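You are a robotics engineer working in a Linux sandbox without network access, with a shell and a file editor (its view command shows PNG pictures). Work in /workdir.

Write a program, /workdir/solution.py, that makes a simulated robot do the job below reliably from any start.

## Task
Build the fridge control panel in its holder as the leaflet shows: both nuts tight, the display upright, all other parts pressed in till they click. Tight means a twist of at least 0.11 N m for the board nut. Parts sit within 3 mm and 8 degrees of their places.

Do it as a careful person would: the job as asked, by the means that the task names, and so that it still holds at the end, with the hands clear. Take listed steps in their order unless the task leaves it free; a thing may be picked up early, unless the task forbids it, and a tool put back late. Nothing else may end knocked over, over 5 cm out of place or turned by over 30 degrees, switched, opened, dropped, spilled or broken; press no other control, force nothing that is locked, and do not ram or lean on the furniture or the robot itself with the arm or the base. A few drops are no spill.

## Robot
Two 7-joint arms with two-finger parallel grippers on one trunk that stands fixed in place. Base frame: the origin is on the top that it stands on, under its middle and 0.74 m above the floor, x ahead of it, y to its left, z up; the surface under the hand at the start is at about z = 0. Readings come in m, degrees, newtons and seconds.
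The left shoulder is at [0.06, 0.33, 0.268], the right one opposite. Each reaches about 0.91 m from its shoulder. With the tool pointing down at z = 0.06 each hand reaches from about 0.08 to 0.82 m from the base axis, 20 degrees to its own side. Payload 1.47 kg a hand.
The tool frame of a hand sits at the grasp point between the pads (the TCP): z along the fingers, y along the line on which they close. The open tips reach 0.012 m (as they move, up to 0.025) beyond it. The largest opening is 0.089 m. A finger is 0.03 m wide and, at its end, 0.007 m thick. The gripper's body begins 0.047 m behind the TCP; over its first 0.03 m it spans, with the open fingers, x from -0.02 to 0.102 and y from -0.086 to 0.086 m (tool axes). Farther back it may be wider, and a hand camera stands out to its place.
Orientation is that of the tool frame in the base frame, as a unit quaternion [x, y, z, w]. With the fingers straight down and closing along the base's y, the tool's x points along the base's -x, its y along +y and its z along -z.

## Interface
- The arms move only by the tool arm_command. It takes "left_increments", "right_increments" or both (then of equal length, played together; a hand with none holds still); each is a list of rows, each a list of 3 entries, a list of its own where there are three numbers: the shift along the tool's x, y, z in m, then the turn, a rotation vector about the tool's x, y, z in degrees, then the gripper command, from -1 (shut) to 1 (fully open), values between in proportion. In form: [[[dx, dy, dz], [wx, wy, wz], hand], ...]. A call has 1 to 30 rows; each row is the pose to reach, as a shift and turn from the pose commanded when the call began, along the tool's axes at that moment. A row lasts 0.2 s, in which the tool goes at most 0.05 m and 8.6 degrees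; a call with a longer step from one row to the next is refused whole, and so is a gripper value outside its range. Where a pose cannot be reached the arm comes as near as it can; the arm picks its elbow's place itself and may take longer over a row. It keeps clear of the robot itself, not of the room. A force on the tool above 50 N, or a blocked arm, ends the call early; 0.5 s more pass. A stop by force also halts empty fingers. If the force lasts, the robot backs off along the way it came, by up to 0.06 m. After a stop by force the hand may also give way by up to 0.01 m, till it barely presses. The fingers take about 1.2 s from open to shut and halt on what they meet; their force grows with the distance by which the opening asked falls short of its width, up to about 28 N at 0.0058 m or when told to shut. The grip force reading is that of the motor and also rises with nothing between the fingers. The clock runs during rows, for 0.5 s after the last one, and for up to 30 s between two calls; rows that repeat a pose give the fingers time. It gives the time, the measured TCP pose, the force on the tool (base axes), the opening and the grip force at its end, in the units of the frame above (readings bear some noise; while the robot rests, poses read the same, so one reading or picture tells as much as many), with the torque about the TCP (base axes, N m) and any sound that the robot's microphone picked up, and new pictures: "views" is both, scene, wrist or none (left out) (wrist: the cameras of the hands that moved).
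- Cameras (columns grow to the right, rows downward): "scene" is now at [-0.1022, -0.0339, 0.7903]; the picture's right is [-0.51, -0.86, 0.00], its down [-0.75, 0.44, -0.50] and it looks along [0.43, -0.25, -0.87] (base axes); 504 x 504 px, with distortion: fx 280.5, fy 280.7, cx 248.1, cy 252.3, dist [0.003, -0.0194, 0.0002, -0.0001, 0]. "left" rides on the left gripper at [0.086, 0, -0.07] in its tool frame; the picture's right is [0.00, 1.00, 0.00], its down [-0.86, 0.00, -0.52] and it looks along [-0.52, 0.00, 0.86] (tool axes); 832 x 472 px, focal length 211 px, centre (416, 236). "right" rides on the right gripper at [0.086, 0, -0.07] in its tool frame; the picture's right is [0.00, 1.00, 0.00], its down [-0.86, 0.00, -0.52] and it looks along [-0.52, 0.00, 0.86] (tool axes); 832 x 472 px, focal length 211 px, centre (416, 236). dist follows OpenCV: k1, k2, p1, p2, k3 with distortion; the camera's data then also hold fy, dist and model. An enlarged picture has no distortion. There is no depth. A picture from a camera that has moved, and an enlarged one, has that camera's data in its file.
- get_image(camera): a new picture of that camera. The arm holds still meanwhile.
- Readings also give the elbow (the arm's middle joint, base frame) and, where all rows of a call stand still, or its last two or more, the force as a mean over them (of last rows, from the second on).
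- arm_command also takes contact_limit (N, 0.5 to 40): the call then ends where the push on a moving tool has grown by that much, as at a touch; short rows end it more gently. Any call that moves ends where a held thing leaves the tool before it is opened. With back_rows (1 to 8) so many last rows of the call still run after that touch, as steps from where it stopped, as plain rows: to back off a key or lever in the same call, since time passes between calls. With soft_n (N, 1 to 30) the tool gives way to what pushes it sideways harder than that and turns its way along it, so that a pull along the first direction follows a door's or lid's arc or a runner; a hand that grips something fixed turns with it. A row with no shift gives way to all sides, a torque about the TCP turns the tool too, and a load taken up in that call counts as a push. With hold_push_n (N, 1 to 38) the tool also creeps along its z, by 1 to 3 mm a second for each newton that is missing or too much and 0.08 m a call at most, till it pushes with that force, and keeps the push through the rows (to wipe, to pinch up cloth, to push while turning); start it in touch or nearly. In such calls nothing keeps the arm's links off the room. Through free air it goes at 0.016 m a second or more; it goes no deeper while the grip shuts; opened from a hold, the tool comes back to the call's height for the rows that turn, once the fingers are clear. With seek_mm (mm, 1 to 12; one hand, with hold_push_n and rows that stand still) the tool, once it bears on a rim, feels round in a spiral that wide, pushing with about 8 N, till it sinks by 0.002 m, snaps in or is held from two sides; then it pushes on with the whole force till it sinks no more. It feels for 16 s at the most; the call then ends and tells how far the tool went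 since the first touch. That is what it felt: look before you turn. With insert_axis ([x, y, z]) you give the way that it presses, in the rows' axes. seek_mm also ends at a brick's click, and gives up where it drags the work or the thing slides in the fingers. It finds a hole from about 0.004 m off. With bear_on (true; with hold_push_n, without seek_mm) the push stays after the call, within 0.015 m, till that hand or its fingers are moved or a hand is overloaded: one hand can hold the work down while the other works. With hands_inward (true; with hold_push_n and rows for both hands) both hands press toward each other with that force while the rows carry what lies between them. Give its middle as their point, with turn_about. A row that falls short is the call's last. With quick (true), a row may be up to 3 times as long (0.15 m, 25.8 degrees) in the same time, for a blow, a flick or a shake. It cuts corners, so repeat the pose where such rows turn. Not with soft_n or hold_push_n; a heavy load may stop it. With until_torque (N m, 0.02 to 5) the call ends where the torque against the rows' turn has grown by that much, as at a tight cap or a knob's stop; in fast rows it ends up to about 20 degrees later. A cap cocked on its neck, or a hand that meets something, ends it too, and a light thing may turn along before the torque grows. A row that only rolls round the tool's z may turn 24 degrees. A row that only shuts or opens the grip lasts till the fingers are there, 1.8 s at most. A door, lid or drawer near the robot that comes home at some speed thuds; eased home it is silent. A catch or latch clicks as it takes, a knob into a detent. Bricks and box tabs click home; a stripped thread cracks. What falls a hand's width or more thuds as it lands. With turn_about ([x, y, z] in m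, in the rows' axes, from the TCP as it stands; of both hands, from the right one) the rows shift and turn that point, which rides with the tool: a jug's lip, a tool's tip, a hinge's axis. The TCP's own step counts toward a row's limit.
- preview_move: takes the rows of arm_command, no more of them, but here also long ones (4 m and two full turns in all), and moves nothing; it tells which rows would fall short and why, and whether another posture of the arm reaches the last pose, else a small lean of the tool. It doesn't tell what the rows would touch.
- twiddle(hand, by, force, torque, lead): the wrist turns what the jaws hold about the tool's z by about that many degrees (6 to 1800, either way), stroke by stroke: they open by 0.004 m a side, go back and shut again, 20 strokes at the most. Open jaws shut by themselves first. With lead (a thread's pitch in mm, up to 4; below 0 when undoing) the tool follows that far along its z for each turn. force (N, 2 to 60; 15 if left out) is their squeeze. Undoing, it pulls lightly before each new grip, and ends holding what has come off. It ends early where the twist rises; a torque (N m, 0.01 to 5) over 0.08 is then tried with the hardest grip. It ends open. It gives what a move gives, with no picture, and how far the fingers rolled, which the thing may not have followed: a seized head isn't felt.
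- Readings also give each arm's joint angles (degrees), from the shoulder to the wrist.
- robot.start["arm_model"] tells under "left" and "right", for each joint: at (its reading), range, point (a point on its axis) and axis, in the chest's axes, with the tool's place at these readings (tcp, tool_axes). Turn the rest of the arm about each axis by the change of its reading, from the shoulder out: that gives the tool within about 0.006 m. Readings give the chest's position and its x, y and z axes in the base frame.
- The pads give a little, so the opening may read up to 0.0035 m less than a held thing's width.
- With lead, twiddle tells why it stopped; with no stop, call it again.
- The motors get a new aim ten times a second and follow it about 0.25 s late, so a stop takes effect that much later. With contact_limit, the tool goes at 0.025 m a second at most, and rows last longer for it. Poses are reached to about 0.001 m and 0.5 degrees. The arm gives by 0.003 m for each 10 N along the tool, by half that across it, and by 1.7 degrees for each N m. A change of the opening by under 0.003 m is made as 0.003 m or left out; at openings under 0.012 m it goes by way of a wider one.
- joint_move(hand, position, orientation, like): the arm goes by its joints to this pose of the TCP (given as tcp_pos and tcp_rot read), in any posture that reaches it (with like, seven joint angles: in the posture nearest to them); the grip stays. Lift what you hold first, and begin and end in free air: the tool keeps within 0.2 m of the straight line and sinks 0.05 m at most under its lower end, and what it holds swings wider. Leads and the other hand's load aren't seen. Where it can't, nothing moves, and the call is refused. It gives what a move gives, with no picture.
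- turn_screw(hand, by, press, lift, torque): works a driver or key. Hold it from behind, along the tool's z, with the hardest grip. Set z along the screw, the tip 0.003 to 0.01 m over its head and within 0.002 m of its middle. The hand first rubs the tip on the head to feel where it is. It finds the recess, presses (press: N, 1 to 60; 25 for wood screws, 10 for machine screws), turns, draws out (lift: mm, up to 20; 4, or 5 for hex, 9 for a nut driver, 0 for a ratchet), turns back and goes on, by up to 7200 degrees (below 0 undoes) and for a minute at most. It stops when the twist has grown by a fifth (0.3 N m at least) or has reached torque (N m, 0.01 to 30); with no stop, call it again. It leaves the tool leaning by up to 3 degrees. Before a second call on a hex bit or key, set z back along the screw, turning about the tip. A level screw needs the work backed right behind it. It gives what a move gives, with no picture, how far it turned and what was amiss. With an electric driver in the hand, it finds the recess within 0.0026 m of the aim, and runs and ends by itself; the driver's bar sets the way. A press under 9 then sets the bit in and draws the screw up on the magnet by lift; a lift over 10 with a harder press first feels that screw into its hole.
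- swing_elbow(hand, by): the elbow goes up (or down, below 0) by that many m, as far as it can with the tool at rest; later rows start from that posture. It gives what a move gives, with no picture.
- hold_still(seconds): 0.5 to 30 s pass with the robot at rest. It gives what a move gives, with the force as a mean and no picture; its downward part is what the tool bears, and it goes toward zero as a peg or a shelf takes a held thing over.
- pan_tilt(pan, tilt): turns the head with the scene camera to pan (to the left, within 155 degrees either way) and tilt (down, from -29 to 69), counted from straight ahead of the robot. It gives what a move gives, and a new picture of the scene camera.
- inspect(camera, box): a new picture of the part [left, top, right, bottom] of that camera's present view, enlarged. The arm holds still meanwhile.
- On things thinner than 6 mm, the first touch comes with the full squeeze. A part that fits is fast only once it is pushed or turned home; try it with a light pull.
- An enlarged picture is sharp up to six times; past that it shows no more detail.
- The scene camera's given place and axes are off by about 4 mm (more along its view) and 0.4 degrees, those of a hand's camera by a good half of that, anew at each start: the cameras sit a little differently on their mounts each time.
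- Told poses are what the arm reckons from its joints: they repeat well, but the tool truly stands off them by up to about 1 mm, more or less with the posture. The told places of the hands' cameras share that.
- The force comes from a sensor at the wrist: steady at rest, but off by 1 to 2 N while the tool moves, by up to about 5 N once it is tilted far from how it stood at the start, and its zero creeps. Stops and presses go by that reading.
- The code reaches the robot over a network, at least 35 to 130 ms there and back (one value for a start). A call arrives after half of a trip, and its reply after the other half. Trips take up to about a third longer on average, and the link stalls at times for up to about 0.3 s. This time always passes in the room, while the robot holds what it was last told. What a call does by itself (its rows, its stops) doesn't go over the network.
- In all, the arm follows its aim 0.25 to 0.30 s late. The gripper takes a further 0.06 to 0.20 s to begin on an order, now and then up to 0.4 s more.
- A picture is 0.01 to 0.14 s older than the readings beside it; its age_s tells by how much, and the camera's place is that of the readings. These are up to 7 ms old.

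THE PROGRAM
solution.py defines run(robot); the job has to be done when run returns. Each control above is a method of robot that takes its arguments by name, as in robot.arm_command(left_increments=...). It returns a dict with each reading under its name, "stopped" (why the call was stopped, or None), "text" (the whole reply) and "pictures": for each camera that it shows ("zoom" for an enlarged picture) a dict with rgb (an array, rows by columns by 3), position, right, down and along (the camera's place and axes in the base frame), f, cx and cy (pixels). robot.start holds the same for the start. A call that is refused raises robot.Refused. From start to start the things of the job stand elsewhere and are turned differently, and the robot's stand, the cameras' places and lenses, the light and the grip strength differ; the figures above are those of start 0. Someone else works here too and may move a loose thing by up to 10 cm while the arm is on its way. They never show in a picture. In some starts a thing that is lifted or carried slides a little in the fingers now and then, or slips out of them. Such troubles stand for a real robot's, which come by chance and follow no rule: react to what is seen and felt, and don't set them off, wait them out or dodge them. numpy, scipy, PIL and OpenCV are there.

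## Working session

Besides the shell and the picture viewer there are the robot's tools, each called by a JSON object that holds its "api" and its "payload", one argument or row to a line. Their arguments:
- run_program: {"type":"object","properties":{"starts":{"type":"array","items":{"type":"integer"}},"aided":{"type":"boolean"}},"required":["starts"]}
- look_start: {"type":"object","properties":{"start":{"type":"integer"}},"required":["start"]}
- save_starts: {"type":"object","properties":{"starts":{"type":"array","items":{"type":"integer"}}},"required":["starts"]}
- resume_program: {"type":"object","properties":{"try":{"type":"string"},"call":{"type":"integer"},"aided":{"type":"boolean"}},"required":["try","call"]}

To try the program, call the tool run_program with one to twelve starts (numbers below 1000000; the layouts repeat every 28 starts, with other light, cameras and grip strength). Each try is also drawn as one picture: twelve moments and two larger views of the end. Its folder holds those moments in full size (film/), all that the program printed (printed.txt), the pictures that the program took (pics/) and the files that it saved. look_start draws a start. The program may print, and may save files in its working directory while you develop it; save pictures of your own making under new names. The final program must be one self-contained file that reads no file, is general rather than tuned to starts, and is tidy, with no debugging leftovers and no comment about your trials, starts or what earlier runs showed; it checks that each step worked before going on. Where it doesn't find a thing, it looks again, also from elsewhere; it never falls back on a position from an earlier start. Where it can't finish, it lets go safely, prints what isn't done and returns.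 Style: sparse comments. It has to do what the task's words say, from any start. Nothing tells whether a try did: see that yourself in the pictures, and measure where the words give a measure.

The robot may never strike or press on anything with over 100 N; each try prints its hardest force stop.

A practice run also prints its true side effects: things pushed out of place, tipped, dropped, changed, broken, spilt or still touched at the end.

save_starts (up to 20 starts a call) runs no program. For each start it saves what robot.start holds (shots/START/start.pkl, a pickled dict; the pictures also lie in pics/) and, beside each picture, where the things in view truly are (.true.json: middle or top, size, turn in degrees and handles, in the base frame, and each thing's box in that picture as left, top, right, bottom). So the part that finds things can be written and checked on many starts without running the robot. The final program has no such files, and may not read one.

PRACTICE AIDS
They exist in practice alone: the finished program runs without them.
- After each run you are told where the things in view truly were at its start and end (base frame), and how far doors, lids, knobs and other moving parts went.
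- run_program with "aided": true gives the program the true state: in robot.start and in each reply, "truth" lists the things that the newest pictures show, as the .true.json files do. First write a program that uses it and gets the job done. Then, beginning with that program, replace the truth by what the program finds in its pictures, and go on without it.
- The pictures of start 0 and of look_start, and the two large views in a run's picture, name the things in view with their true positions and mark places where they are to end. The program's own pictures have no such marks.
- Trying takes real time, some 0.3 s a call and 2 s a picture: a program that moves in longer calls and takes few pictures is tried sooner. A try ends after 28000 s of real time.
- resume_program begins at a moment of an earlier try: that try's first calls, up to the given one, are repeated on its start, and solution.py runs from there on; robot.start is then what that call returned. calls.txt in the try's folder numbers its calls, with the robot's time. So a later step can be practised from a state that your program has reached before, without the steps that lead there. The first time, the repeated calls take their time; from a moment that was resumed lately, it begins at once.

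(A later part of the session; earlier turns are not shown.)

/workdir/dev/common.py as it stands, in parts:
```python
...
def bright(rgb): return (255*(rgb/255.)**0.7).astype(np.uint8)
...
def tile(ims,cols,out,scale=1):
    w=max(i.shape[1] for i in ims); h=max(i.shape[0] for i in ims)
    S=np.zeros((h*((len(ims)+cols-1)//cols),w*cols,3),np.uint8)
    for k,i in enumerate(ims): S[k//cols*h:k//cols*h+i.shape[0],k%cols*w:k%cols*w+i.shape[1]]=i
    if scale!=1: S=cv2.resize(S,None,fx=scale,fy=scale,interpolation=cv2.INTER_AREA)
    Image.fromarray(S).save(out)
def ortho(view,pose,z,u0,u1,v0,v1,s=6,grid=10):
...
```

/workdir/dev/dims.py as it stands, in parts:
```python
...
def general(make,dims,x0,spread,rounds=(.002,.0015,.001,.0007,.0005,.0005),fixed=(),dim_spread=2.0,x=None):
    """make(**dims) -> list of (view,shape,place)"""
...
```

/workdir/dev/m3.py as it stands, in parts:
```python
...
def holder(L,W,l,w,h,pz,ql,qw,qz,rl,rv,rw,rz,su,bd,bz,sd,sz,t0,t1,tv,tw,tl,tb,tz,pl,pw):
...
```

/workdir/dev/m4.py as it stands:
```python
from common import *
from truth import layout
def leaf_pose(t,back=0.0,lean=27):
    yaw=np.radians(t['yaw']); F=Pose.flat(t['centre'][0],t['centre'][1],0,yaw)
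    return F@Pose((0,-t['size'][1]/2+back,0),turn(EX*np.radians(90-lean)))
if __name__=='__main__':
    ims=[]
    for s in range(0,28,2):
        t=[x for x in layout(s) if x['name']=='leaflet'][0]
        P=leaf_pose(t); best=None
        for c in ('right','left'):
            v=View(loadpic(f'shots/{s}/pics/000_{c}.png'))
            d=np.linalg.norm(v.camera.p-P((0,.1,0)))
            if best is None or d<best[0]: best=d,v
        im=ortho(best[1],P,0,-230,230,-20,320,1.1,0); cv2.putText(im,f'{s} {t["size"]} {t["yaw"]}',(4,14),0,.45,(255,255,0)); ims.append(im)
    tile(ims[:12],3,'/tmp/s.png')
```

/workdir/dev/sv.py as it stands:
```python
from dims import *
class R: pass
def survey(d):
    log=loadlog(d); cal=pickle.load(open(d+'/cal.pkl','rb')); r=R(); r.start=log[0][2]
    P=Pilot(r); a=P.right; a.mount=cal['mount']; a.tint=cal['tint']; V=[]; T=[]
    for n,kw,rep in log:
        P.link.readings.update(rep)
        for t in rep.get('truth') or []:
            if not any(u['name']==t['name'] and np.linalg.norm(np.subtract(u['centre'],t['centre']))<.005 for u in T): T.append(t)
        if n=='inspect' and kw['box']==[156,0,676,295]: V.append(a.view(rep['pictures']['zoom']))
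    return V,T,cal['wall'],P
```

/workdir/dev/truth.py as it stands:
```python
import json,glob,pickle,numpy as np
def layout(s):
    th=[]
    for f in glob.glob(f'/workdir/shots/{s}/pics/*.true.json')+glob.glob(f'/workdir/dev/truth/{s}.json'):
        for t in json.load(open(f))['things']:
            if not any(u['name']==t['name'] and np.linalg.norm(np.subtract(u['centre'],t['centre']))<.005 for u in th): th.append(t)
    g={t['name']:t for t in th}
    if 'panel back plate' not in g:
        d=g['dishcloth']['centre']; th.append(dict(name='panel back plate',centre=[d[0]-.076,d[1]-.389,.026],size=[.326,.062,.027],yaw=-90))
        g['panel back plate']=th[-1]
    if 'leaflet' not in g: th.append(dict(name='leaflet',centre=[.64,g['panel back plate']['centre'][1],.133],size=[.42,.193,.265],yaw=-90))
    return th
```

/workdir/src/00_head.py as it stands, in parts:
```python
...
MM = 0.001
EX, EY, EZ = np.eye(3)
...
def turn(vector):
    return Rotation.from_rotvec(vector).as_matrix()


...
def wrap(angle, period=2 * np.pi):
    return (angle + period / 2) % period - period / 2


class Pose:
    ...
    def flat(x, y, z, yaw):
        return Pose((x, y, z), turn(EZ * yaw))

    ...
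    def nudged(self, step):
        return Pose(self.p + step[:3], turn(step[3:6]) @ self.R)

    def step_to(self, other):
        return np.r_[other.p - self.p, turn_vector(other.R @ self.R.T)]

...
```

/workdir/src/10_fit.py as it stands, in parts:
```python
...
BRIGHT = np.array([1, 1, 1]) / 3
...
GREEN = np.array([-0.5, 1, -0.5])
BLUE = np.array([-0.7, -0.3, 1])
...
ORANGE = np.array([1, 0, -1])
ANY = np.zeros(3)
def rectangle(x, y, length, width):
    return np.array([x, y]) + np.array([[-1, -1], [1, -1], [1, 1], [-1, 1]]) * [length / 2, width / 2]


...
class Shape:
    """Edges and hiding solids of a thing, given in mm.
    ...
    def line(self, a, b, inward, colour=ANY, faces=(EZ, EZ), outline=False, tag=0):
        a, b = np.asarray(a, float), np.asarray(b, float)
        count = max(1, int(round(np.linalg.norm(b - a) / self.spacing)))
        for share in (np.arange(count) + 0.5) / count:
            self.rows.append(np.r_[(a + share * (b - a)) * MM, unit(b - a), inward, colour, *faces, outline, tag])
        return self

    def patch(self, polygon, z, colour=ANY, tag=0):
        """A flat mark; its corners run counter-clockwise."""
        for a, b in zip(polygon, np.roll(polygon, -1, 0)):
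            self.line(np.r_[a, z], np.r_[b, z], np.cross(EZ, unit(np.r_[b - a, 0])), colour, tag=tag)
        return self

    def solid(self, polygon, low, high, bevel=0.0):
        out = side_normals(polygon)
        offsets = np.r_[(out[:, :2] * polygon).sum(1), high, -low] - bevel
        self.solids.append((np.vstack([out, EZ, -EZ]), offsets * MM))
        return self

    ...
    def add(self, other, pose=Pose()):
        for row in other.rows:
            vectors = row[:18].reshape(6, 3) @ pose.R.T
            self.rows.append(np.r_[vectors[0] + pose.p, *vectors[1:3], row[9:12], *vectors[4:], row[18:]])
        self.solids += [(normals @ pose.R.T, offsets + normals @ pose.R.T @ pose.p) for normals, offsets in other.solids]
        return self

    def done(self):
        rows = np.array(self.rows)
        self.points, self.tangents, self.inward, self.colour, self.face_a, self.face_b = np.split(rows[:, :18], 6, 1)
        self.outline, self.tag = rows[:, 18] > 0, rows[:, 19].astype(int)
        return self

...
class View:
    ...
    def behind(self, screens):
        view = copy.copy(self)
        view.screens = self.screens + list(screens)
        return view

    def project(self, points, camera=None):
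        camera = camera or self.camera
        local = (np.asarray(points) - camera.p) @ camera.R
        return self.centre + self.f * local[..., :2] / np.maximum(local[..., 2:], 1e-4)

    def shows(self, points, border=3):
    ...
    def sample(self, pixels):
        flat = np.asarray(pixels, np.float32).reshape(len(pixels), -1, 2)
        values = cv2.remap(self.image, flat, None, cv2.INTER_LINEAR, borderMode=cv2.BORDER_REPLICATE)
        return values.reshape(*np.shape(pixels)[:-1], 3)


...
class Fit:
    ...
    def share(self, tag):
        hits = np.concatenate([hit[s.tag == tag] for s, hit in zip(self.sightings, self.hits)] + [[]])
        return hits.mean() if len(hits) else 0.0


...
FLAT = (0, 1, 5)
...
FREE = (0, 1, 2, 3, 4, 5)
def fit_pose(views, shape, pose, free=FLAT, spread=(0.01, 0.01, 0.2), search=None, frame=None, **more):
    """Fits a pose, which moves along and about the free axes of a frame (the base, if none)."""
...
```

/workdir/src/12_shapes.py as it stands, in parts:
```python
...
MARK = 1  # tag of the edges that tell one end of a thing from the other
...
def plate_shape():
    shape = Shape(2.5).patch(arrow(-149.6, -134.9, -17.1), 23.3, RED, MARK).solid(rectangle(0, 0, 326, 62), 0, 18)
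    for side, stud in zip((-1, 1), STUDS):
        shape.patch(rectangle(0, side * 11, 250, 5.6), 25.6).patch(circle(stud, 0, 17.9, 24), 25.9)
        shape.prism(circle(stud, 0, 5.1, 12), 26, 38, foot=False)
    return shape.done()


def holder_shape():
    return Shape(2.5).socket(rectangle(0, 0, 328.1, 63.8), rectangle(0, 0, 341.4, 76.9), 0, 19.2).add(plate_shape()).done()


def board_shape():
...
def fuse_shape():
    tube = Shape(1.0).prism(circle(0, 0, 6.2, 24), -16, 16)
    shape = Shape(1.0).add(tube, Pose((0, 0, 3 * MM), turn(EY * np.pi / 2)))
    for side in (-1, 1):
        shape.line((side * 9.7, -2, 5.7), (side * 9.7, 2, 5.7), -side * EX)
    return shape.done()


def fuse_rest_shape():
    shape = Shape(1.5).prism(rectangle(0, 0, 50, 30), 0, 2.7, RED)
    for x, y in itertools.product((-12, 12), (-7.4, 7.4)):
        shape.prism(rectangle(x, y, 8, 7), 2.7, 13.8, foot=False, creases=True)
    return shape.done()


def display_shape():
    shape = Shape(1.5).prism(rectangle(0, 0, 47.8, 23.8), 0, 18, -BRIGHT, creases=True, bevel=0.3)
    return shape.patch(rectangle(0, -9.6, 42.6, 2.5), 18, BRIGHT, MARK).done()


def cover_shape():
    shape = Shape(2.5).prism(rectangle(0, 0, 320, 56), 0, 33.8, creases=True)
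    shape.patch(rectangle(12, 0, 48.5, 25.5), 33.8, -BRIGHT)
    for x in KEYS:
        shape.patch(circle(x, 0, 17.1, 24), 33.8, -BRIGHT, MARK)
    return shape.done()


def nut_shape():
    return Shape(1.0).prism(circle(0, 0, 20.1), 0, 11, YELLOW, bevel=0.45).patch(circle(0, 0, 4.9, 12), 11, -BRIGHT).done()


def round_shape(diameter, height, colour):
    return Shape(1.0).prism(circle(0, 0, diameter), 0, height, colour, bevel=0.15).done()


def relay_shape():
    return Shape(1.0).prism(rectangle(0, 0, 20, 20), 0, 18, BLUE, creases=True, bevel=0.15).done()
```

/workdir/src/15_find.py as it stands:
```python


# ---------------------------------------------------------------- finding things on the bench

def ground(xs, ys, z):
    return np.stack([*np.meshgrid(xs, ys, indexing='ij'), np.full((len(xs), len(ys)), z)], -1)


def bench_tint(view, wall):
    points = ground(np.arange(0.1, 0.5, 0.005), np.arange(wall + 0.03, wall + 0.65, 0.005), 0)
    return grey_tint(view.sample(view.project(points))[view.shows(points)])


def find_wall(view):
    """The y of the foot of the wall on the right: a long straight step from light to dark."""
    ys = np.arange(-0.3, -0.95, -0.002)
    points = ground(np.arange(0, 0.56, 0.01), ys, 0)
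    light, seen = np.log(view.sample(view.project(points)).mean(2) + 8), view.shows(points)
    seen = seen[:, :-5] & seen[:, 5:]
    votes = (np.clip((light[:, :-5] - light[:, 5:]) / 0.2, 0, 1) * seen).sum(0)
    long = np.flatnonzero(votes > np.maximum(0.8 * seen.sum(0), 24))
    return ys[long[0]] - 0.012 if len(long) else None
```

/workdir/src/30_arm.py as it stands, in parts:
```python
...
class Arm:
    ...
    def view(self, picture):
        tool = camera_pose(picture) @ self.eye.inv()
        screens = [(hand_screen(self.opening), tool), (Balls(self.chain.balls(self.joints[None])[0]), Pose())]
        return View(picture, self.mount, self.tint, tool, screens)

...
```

View /tmp/s.png

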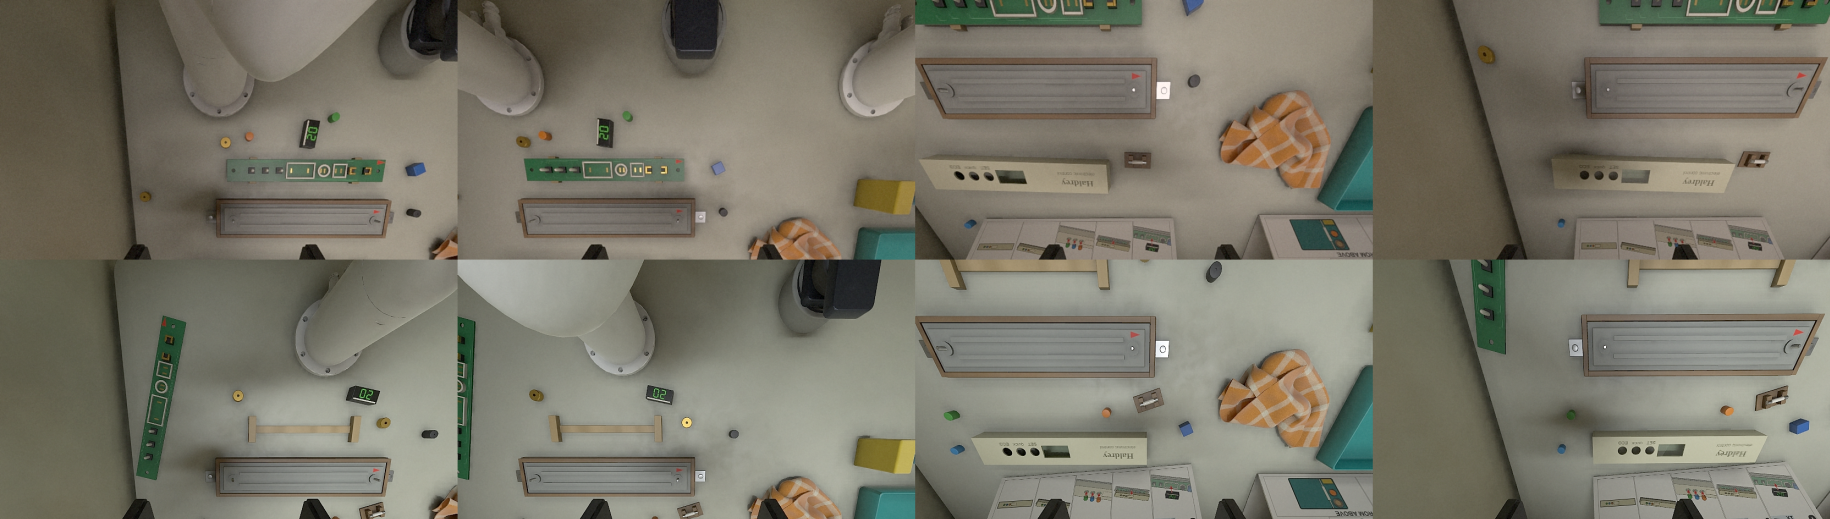

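```bash
cd /workdir && cat > /tmp/a.py <<'E'
import sys; sys.path.insert(0,'/workdir/dev')
from sv import *
from m4 import leaf_pose
def leaf(back,lean,w,a,b,c,v0,v1,v2,h):
    S=Shape(6.0).patch(rectangle(0,h/2,w,h),0,ANY)
    for u in (-a,a,-b,b,-c,c): S.line((u,v0,0),(u,v2,0),EX)
    for v in (v0,v1,v2): S.line((-c,v,0),(c,v,0),EY)
    return Shape(6.).add(S,Pose((0,back*MM,0),turn(EX*np.radians(90-lean)))).done()
ims=[]
for d in ('runs/018_start34','runs/018_start31','runs/018_start35'):
    V,T,wall,P=survey(d); t=[t for t in T if t['name']=='leaflet'][0]; a=P.right
    P.link.readings.update(P.link.robot.start); V=V[2:]+[a.view(a.first)]
    ims+=[ortho(v,leaf_pose(t),0,-240,240,-30,200 if k<2 else 320,1.2,0) for k,v in enumerate(V)]
    F=Pose.flat(*t['centre'][:2],0,np.radians(t['yaw']))
    dd,x,sd,fit=general(lambda **k:[(v,leaf(**k),lambda x,v:(F.nudged(x),v.camera)) for v in V],dict(back=-96.5,lean=27,w=420,a=40.4,b=121,c=202,v0=8,v1=139,v2=270,h=297),np.zeros(6),[.0005,.0005,1e-6,1e-6,1e-6,.005],rounds=(.006,.005,.004,.003,.002,.002),dim_spread=4)
tile(ims,3,'/tmp/s.png',1)
E
python /tmp/a.py
```

```text
back=-94.18(0.52) lean=25.99(0.23) w=419.81(0.40) a=40.39(0.23) b=122.85(0.23) c=201.65(0.25) v0=3.08(0.23) v1=138.91(0.73) v2=270.00(4.00) h=297.00(4.00)
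scores [0.67, 0.55, 0.7]
back=-94.94(0.52) lean=25.29(0.28) w=422.13(0.45) a=42.02(0.27) b=120.78(0.23) c=202.15(0.28) v0=6.25(0.22) v1=135.92(0.35) v2=270.00(4.00) h=297.00(4.00)
scores [0.75, 0.46, 0.67]
back=-94.96(0.51) lean=28.07(0.11) w=421.23(0.31) a=41.10(0.18) b=122.35(0.17) c=202.31(0.19) v0=0.07(0.17) v1=139.97(0.16) v2=273.03(0.30) h=296.21(0.29)
scores [0.79, 0.78, 0.64]
```

View /tmp/s.png

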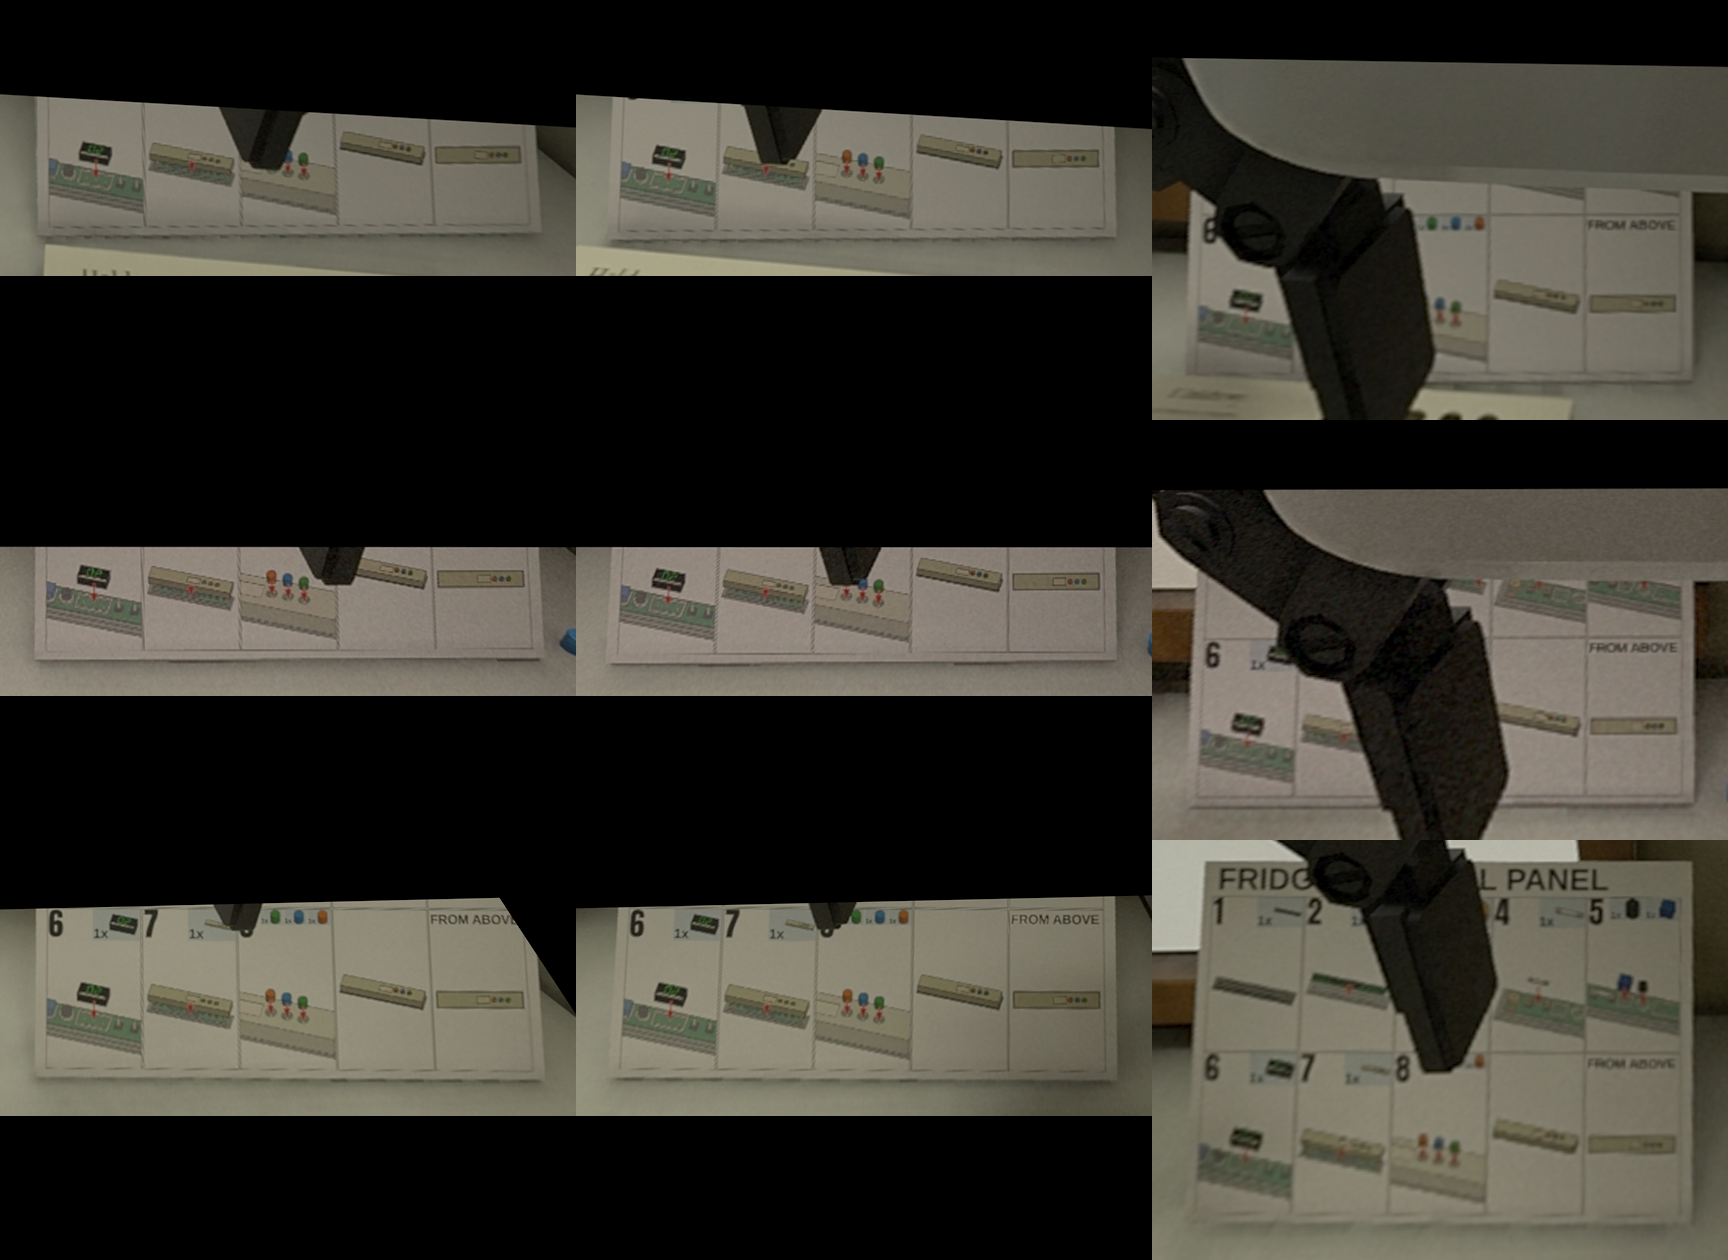

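```bash
cd /workdir && cat >> src/12_shapes.py <<'E'


LEAFLET_LEAN = Pose(R=turn(EX * np.radians(62)))


def leaflet_shape():
    """The ruled sheet, which leans back from its foot."""
    sheet = Shape(8.0).patch(rectangle(0, 148.5, 420, 297), 0)
    for x in (-202, -121.5, -40.5, 40.5, 121.5, 202):
        sheet.line((x, 8, 0), (x, 272, 0), EX)
    for y in (8, 140, 272):
        sheet.line((-202, y, 0), (202, y, 0), EY)
    return Shape(8.0).add(sheet, LEAFLET_LEAN).done()
E
cat > src/14_kinds.py <<'E'


def hue_of(rgb):
    """Hue in degrees from red toward yellow, and saturation."""
    red, green, blue = np.moveaxis(rgb / (rgb.sum(-1, keepdims=True) + 15), -1, 0)
    across, along = (red + green) / 2 - blue, 0.866 * (red - green)
    return np.degrees(np.arctan2(across, along)), np.hypot(across, along)


def coloured(hue, width, strong, too_strong=9.0):
    def likeness(rgb, _cell):
        found, saturation = hue_of(rgb)
        match = np.exp(-(wrap(found - hue, 360) / width) ** 2 - (saturation / too_strong) ** 4)
        return match * np.clip(1.4 * saturation / strong - 0.4, 0, 1)
    return likeness


def black(rgb, cell):
    light = rgb.mean(2) + 5
    around = cv2.morphologyEx(light, cv2.MORPH_CLOSE, np.ones((int(0.02 / cell) * 2 + 1,) * 2))
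    return np.clip(np.log(around / light) / 0.7 - 0.15, 0, 1) * np.clip(2 - hue_of(rgb)[1] / 0.09, 0, 1)


def cream(rgb, _cell):
    hue, saturation = hue_of(rgb)
    return np.clip(saturation * np.sin(np.radians(hue)) / 0.035, -1, 1.3) * np.exp(-(saturation / 0.08) ** 4)


@dataclass(eq=False)
class Kind:
    """size: mm. turns: in how many ways it looks the same (0: round). rim: the width of a hollow thing's wall."""
    name: str
    shape: Shape
    size: tuple
    likeness: object
    turns: int = 0
    rim: float = 0.0
    foot: float = 0.0

    @property
    def long(self):
        return self.size[0] > 100

    def corners(self, pose, more=0.0):
        length, width, height = np.array(self.size) * MM
        return pose(list(itertools.product((-length / 2 - more, length / 2 + more), (-width / 2 - more, width / 2 + more), (0, height))))

    def screen(self, more=0.0):
        return Shape().solid(rectangle(0, 0, self.size[0] + 2 * more, self.size[1] + 2 * more), 0, self.size[2])


HOLDER = Kind('holder', holder_shape(), (342, 78, 19), coloured(50, 20, 0.07, 0.2), 1, rim=8)
BOARD = Kind('board', board_shape(), (300, 42, 7), coloured(177, 22, 0.1), 1, foot=0.012)
COVER = Kind('cover', cover_shape(), (320, 56, 34), cream, 1)
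FUSE_REST = Kind('fuse rest', fuse_rest_shape(), (50, 30, 14), coloured(50, 20, 0.07, 0.18), 2)
FUSE = Kind('fuse', fuse_shape(), (32, 6.2, 6.2), None, 2)
DISPLAY = Kind('display', display_shape(), (48, 24, 18), black, 1)
RELAY = Kind('relay', relay_shape(), (20, 20, 18), coloured(-104, 9, 0.2), 4)
BUZZER = Kind('buzzer', round_shape(16, 17, -BRIGHT), (16, 16, 17), black)
NUT = Kind('nut', nut_shape(), (20, 20, 11), coloured(71, 9, 0.2))
CAPS = (Kind('orange cap', round_shape(15, 16, ORANGE), (15, 15, 16), coloured(52, 11, 0.25)),
        Kind('blue cap', round_shape(15, 16, BLUE), (15, 15, 16), coloured(-117, 9, 0.2)),
        Kind('green cap', round_shape(15, 16, GREEN), (15, 15, 16), coloured(150, 18, 0.16)))
PLATE, LEAFLET = plate_shape(), leaflet_shape()
E
cat >> src/15_find.py <<'E'


def find_leaflet(views, holder):
    """The foot of the leaflet, which stands behind the holder."""
    search = [(0.021, 0.003), (0.045, 0.003), (0.14, 0.02)]
    fits = [fit_pose(views, LEAFLET, Pose.flat(holder.p[0] + x, holder.p[1] + y, 0, -np.pi / 2), spread=(0.05, 0.1, 0.2),
                     search=search, reach=(3 * MM, 2 * MM))
            for x in (0.18, 0.22, 0.26) for y in (-0.085, 0, 0.085)]
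    pose, fit = max(fits, key=lambda found: found[1].score)
    return pose if fit.score > 0.3 else None


def plan(views, xs, ys, z, measure):
    """A measure of each view's colours on a level plane, and a weight that is zero where it is hidden."""
    points = ground(xs, ys, z)
    for view in views:
        seen = cv2.resize(view.shows(points[::3, ::3]).astype(np.float32), (len(ys), len(xs)))
        yield measure(view.sample(view.project(points)), xs[1] - xs[0]), seen / ((points - view.camera.p) ** 2).sum(-1) ** 2


def stencil(kind, yaw, cell):
    """Positive on a thing's footprint, negative round it."""
    half = np.array(kind.size[:2]) / 2
    span = int((np.hypot(*half) + 14) * MM / cell)
    local = ground(*[np.arange(-span, span + 1) * cell / MM] * 2, 0) @ turn(EZ * yaw)
    beyond = (np.abs(local[..., :2]) - half).max(-1) if kind.turns else np.linalg.norm(local, axis=-1) - half[0]
    core = (beyond < 0) & (beyond > -(kind.rim or 99))
    ring = ((beyond > 5) & (beyond < 12)) | ((kind.rim > 0) & (beyond < -kind.rim - 6))
    return (core / core.sum() - ring / ring.sum()).astype(np.float32)


def candidates(views, kind, low, high, count):
    """Poses at which the views show a patch of the thing's colour and size, with their strength."""
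    cell = (3 if kind.long else 2) * MM
    xs, ys = np.arange(low[0], high[0], cell), np.arange(low[1], high[1], cell)
    maps, weights = zip(*plan(views, xs, ys, kind.foot + kind.size[2] * MM * (0.8 if kind.long else 0.5), kind.likeness))
    fused = (np.sum(np.multiply(maps, weights), 0) / (np.sum(weights, 0) + 1e-6)).astype(np.float32)
    yaws = np.radians(np.arange(0, 180 / max(kind.turns / 2, 1), 2 if kind.long else 15) if kind.turns else [0])
    scores = np.array([cv2.filter2D(fused, -1, stencil(kind, yaw, cell), borderType=cv2.BORDER_CONSTANT) for yaw in yaws])
    best = scores.max(0)
    for _ in range(count):
        i, j = np.unravel_index(best.argmax(), best.shape)
        if best[i, j] < 0.12:
            return
        yield Pose.flat(xs[i], ys[j], kind.foot, yaws[scores[:, i, j].argmax()]), best[i, j]
        best[np.hypot(*np.meshgrid(xs - xs[i], ys - ys[j], indexing='ij')) < 0.5 * kind.size[1] * MM + 0.01] = 0


def refine(views, kind, pose, slack):
    """Fits a thing that lies within slack of a pose."""
    if not kind.long:
        search = [(slack, 0.7 * MM)] * 2 + [(min(40 * slack, 0.2) * bool(kind.turns), 0.04)]
        return fit_pose(views, kind.shape, pose, spread=(2 * slack, 2 * slack, 0.2 if kind.turns else 1e-6), search=search)
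    free, spread = (FREE, (0.02, 0.02, 0.01, 0.15, 0.05, 0.05)) if kind is BOARD else (FLAT, (0.02, 0.02, 0.05))
    spans = {0: (2 * slack, MM), 1: (slack, MM), 5: (5 * slack, 0.006)}
    return fit_pose(views, kind.shape, pose, free, spread, [spans.get(axis, (0, 1)) for axis in free], Pose.flat(*pose.p, pose.yaw),
                    reach=np.array([2, 1.2, 0.7, 0.5]) * MM)


def lies(kind, pose):
    """The ways in which a thing may lie on a patch."""
    ends = [pose, pose @ Pose(R=turn(EZ * np.pi))] if kind.turns == 1 else [pose]
    if kind is not BOARD:
        return ends
    return [end @ Pose((0, 0, z - kind.foot), turn(EX * roll))
            for end in ends for z, roll in ((0.012, 0), (0.006, 0), (0, 0), (0.008, 0.38), (0.008, -0.38))]


def find(views, kind, low, high, count=1):
    """The poses of up to count things of a kind."""
    found = []
    for pose, strength in candidates(views, kind, low, high, count + 3):
        fits = [refine(views, kind, way, 5 * MM) for way in lies(kind, pose)]
        pose, fit = max(fits, key=lambda pair: pair[1].score + 0.3 * pair[1].share(MARK))
        if fit.score > 0.4:
            found.append((strength * fit.score, pose))
        if sum(worth > 0.3 for worth, _ in found) >= count:
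            break
    return [pose for _, pose in sorted(found, key=lambda pair: -pair[0])[:count]]
E
cat > dev/d1.py <<'E'
from sv import *
import time
NAMES={'holder':'panel back plate','board':'circuit board','cover':'panel cover','display':'number display','nut':'board nut','orange cap':'orange key cap','blue cap':'blue key cap','green cap':'green key cap'}
def err(kind,pose,T):
    ts=[t for t in T if t['name']==NAMES.get(kind.name,kind.name)]
    if not ts: return 'no truth',True
    c=pose((0,0,.013)) if kind is BOARD else pose.p
    t=min(ts,key=lambda t:np.linalg.norm(c[:2]-t['centre'][:2])); e=np.linalg.norm(c[:2]-t['centre'][:2])*1e3
    ey=wrap(np.degrees(pose.yaw)-t['yaw'],360/kind.turns) if kind.turns else 0
    return f'{e:.0f}mm {ey:.0f}d'+(f' z{(c[2]-t["centre"][2])*1e3:.0f} t{np.degrees(pose.tilt):.0f}' if kind is BOARD else ''),e<4 and abs(ey)<6
if __name__=='__main__':
  for d in sorted(glob.glob(sys.argv[1])):
    V,T,wall,P=survey(d); t0=time.time(); low,high=(0.0,wall),(.66,wall+.74); out=[]
    for kind in (HOLDER,BOARD,COVER,FUSE_REST,DISPLAY,RELAY,NUT,*CAPS,BUZZER):
        L=[]
        for pose,s in candidates(V,kind,low,high,3):
            pose,fit=max([refine(V,kind,w,5*MM) for w in lies(kind,pose)],key=lambda p:p[1].score+.3*p[1].share(MARK))
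            e,ok=err(kind,pose,T); L.append(f'{"" if ok else "X"}{s:.2f}/{fit.score:.2f}'+(f'[{e}]' if kind.long and not L else ''))
            if len(L)<=(2 if kind is NUT else 1): best=pose; V=[v.behind([(kind.screen(4),pose)]) for v in V] if kind is not NUT else V
        out.append(kind.name[:6]+' '+' '.join(L))
        if kind is HOLDER:
            a=P.right; P.link.readings.update(P.link.robot.start); t=[t for t in T if t['name']=='leaflet'][0]; F=Pose.flat(*t['centre'][:2],0,np.radians(t['yaw']))@Pose((0,-.095,0))
            l=find_leaflet([v for v in survey(d)[0][2:]],best); out.append('leaf '+(str((F.step_to(l)[[0,1,5]]*1e3).round()) if l else 'NONE'))
            if l: V=[v.behind([(Shape().solid(rectangle(0,150,430,300),0,300),l)]) for v in V]
    print(d[-2:],round(time.time()-t0),' | '.join(out))
E
python dev/d1.py 'runs/018*'
```

```text
28 11 holder 0.83/0.76[1mm -0d] X0.60/0.58 X0.60/0.58 | leaf [-1. -1. 14.] | board 0.55/0.90[1mm 0d z0 t1] X0.45/0.29 X0.44/0.36 | cover 0.66/0.92[1mm 0d] X0.54/0.52 X0.51/0.67 | fuse r 0.68/0.77 X0.33/0.24 X0.33/0.29 | displa X0.64/0.41 X0.60/0.54 X0.59/0.23 | relay 0.95/0.59 | nut 0.97/0.83 0.96/0.88 | orange 0.95/0.92 X0.71/0.37 X0.64/0.35 | blue c 0.95/0.79 | green  0.89/0.84 X0.67/0.27 | buzzer 0.96/0.89 X0.86/0.33 X0.78/0.21
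29 10 holder 0.83/0.73[1mm 0d] X0.60/0.56 X0.60/0.56 | leaf [-0. -1. 12.] | board 0.68/0.92[1mm 0d z1 t1] X0.56/0.50 X0.52/0.47 | cover 0.57/0.96[0mm 1d] X0.45/0.55 X0.44/0.56 | fuse r 0.62/0.73 X0.34/0.23 X0.34/0.25 | displa X0.60/0.32 X0.49/0.31 X0.49/0.36 | relay 0.92/0.62 | nut 0.96/0.86 0.95/0.82 X0.21/0.36 | orange 0.89/0.87 X0.67/0.38 X0.63/0.44 | blue c 0.94/0.63 | green  0.90/0.84 X0.69/0.51 X0.25/0.38 | buzzer 0.93/0.97 X0.74/0.51 X0.69/0.52
30 10 holder 0.80/0.55[3mm -0d] X0.58/0.41 X0.57/0.42 | leaf [ -1.   2. -22.] | board 0.56/0.61[2mm 0d z-1 t3] X0.45/0.25 X0.43/0.35 | cover 0.52/0.53[2mm -1d] X0.40/0.35 X0.38/0.29 | fuse r 0.62/0.60 X0.33/0.18 X0.33/0.26 | displa X0.65/0.39 X0.59/0.56 0.54/0.82 | relay 0.97/0.49 | nut 0.98/0.69 0.89/0.72 X0.17/0.42 | orange 0.91/0.69 X0.64/0.30 X0.63/0.34 | blue c 0.95/0.68 | green  0.92/0.67 X0.64/0.51 | buzzer 0.94/0.73 X0.73/0.47 X0.72/0.37
31 10 holder 0.80/0.60[2mm 0d] X0.59/0.46 X0.58/0.46 | leaf [-6.  1. -8.] | board 0.47/0.75[3mm 0d z1 t0] X0.40/0.13 X0.39/0.20 | cover 0.62/0.80[3mm 1d] X0.58/0.30 X0.51/0.48 | fuse r 0.64/0.70 X0.34/0.25 X0.34/0.27 | displa X0.60/0.37 X0.52/0.29 X0.51/0.40 | relay X0.82/0.40 X0.13/0.38 | nut 0.97/0.88 0.97/0.88 | orange 0.83/0.82 X0.74/0.34 X0.63/0.40 | blue c 0.91/0.55 | green  0.89/0.68 X0.60/0.44 | buzzer 0.92/0.76 X0.73/0.35 X0.73/0.32
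32 10 holder 0.84/0.63[1mm 0d] X0.63/0.47 X0.61/0.49 | leaf [-4. -2. 15.] | board 0.50/0.78[1mm -0d z1 t0] X0.42/0.23 X0.40/0.25 | cover 0.48/0.93[0mm -0d] X0.42/0.13 X0.40/0.12 | fuse r 0.57/0.64 X0.34/0.26 X0.33/0.28 | displa X0.64/0.31 X0.50/0.29 X0.50/0.32 | relay 0.96/0.53 X0.13/0.23 | nut 0.97/0.97 0.96/0.69 X0.13/0.38 | orange 0.89/0.82 X0.66/0.30 X0.64/0.44 | blue c 0.93/0.71 | green  0.82/0.78 X0.68/0.36 | buzzer 0.99/0.99 X0.82/0.13 X0.70/0.40
33 10 holder 0.81/0.59[1mm 0d] X0.59/0.44 X0.57/0.46 | leaf [ 2.  2. -7.] | board 0.50/0.76[1mm -0d z-0 t6] X0.40/0.21 X0.39/0.34 | cover 0.58/0.88[1mm 1d] X0.46/0.63 X0.43/0.56 | fuse r 0.61/0.65 X0.36/0.23 X0.36/0.23 | displa X0.59/0.30 X0.49/0.30 X0.45/0.48 | relay X0.91/0.59 X0.19/0.24 | nut 0.98/0.70 0.97/0.62 X0.17/0.30 | orange 0.87/0.75 X0.70/0.29 X0.61/0.36 | blue c 0.84/0.59 | green  0.82/0.73 X0.44/0.43 X0.16/0.55 | buzzer 0.93/0.83 X0.80/0.43 X0.72/0.60
34 9 holder 0.79/0.59[1mm 0d] X0.58/0.43 X0.56/0.44 | leaf [ 1. -0.  7.] | board 0.50/0.81[1mm -0d z1 t1] X0.40/0.18 X0.37/0.17 | cover 0.54/0.54[0mm 1d] X0.43/0.34 X0.41/0.10 | fuse r 0.62/0.58 X0.35/0.22 X0.34/0.24 | displa X0.59/0.31 X0.50/0.18 X0.48/0.32 | relay 0.94/0.47 X0.15/0.26 | nut 0.96/0.59 0.91/0.52 | orange 0.92/0.75 X0.66/0.31 X0.62/0.40 | blue c 0.89/0.63 | green  0.82/0.42 X0.20/0.39 | buzzer 0.97/0.94 X0.83/0.14 X0.68/0.45
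35 10 holder 0.83/0.74[1mm 0d] X0.60/0.58 X0.60/0.57 | leaf [ 0.  0. -6.] | board 0.63/0.89[2mm 0d z1 t3] X0.51/0.31 X0.51/0.29 | cover 0.61/0.88[1mm -0d] X0.54/0.57 X0.49/0.67 | fuse r 0.60/0.73 X0.35/0.24 X0.35/0.18 | displa X0.59/0.43 X0.57/0.54 X0.49/0.29 | relay 0.92/0.53 X0.14/0.27 | nut 0.98/0.84 0.98/0.96 X0.17/0.35 | orange 0.92/0.80 X0.63/0.32 X0.62/0.36 | blue c 0.93/0.57 | green  0.86/0.77 X0.53/0.41 | buzzer 0.97/0.93 X0.75/0.30 X0.72/0.37
36 11 holder 0.78/0.76[1mm -0d] X0.58/0.58 X0.56/0.59 | leaf [-2. -1.  7.] | board 0.48/0.88[1mm 0d z1 t1] X0.40/0.43 X0.40/0.24 | cover 0.65/0.93[1mm 0d] X0.60/0.51 X0.53/0.70 | fuse r 0.54/0.74 X0.34/0.23 X0.34/0.26 | displa X0.61/0.28 X0.52/0.22 X0.50/0.50 | relay 0.96/0.62 X0.22/0.34 | nut 0.97/0.89 0.96/0.89 | orange 0.91/0.88 X0.69/0.34 X0.64/0.42 | blue c 0.79/0.61 | green  0.86/0.96 X0.48/0.49 | buzzer 0.93/0.99 X0.80/0.50 X0.76/0.21
37 11 holder 0.79/0.77[0mm 0d] X0.58/0.61 X0.57/0.61 | leaf [ 2.  0. -0.] | board 0.59/0.87[1mm 0d z1 t0] X0.49/0.39 X0.48/0.37 | cover 0.64/0.98[1mm 0d] X0.52/0.56 X0.48/0.55 | fuse r 0.60/0.74 X0.40/0.25 X0.38/0.26 | displa X0.65/0.34 0.61/0.95 X0.57/0.20 | relay 0.94/0.67 | nut 0.93/0.83 0.89/0.95 X0.13/0.32 | orange 0.88/0.87 X0.70/0.34 X0.65/0.39 | blue c 0.92/0.76 | green  0.67/0.80 X0.65/0.45 X0.23/0.53 | buzzer 0.94/0.96 X0.74/0.44 X0.74/0.18
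38 14 holder 0.80/0.65[1mm -0d] X0.59/0.48 X0.57/0.49 | leaf [ -5.   1. -14.] | board 0.47/0.81[2mm 0d z0 t1] X0.38/0.30 X0.38/0.47 | cover 0.61/0.90[1mm -0d] X0.51/0.11 X0.49/0.63 | fuse r 0.54/0.61 X0.35/0.22 X0.35/0.25 | displa X0.60/0.33 0.53/0.73 X0.48/0.34 | relay X0.89/0.61 X0.14/0.24 | nut 0.98/0.60 0.91/0.75 X0.13/0.29 | orange 0.91/0.58 X0.67/0.39 X0.65/0.44 | blue c 0.93/0.65 | green  0.81/0.49 X0.63/0.39 | buzzer 0.95/0.81 X0.71/0.47 X0.70/0.56
39 11 holder 0.77/0.73[2mm 0d] X0.57/0.55 X0.54/0.56 | leaf [-8. -1.  2.] | board 0.52/0.86[2mm -0d z1 t1] X0.45/0.23 X0.40/0.38 | cover 0.53/0.96[2mm -0d] X0.43/0.53 X0.41/0.67 | fuse r 0.62/0.77 X0.33/0.19 X0.33/0.30 | displa 0.62/0.87 X0.58/0.33 X0.47/0.29 | relay 0.91/0.57 X0.16/0.26 | nut 0.98/0.95 0.97/0.89 X0.20/0.31 | orange 0.91/0.80 X0.66/0.32 X0.64/0.40 | blue c 0.84/0.77 | green  0.87/0.72 | buzzer 0.97/0.99 X0.68/0.32 X0.66/0.66
```

```bash
cd /workdir && cat > /tmp/a.py <<'E'
import sys; sys.path.insert(0,'/workdir/dev')
from d1 import *
ims=[]
for d in ('runs/018_start28','runs/018_start34'):
    V,T,wall,P=survey(d); low,high=(0.0,wall),(.66,wall+.74)
    xs,ys=np.arange(0,.66,.002),np.arange(wall,wall+.74,.002)
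    maps,w=zip(*plan(V,xs,ys,.009,black)); f=np.sum(np.multiply(maps,w),0)/(np.sum(w,0)+1e-6)
    m2,w=zip(*plan(V,xs,ys,.009,lambda r,c:r)); g=np.sum(np.array(m2)*np.array(w)[...,None],0)/(np.sum(w,0)[...,None]+1e-6)
    ims+=[bright(np.clip(g,0,255)),cv2.cvtColor((f*255).astype(np.uint8),cv2.COLOR_GRAY2RGB)]
    print([(p.p[:2].round(3).tolist(),round(float(s),2)) for p,s in candidates(V,DISPLAY,low,high,6)])
tile(ims,4,'/tmp/s.png',1.25)
E
python /tmp/a.py
```

```text
[([0.01, 0.05], 0.64), ([0.49, -0.29], 0.62), ([0.012, 0.028], 0.6), ([0.01, 0.004], 0.59), ([0.4, -0.108], 0.58), ([0.492, -0.268], 0.52)]
[([0.492, -0.19], 0.65), ([0.636, -0.498], 0.61), ([0.492, -0.168], 0.6), ([0.01, 0.016], 0.59), ([0.396, -0.006], 0.5), ([0.614, -0.5], 0.49)]
```

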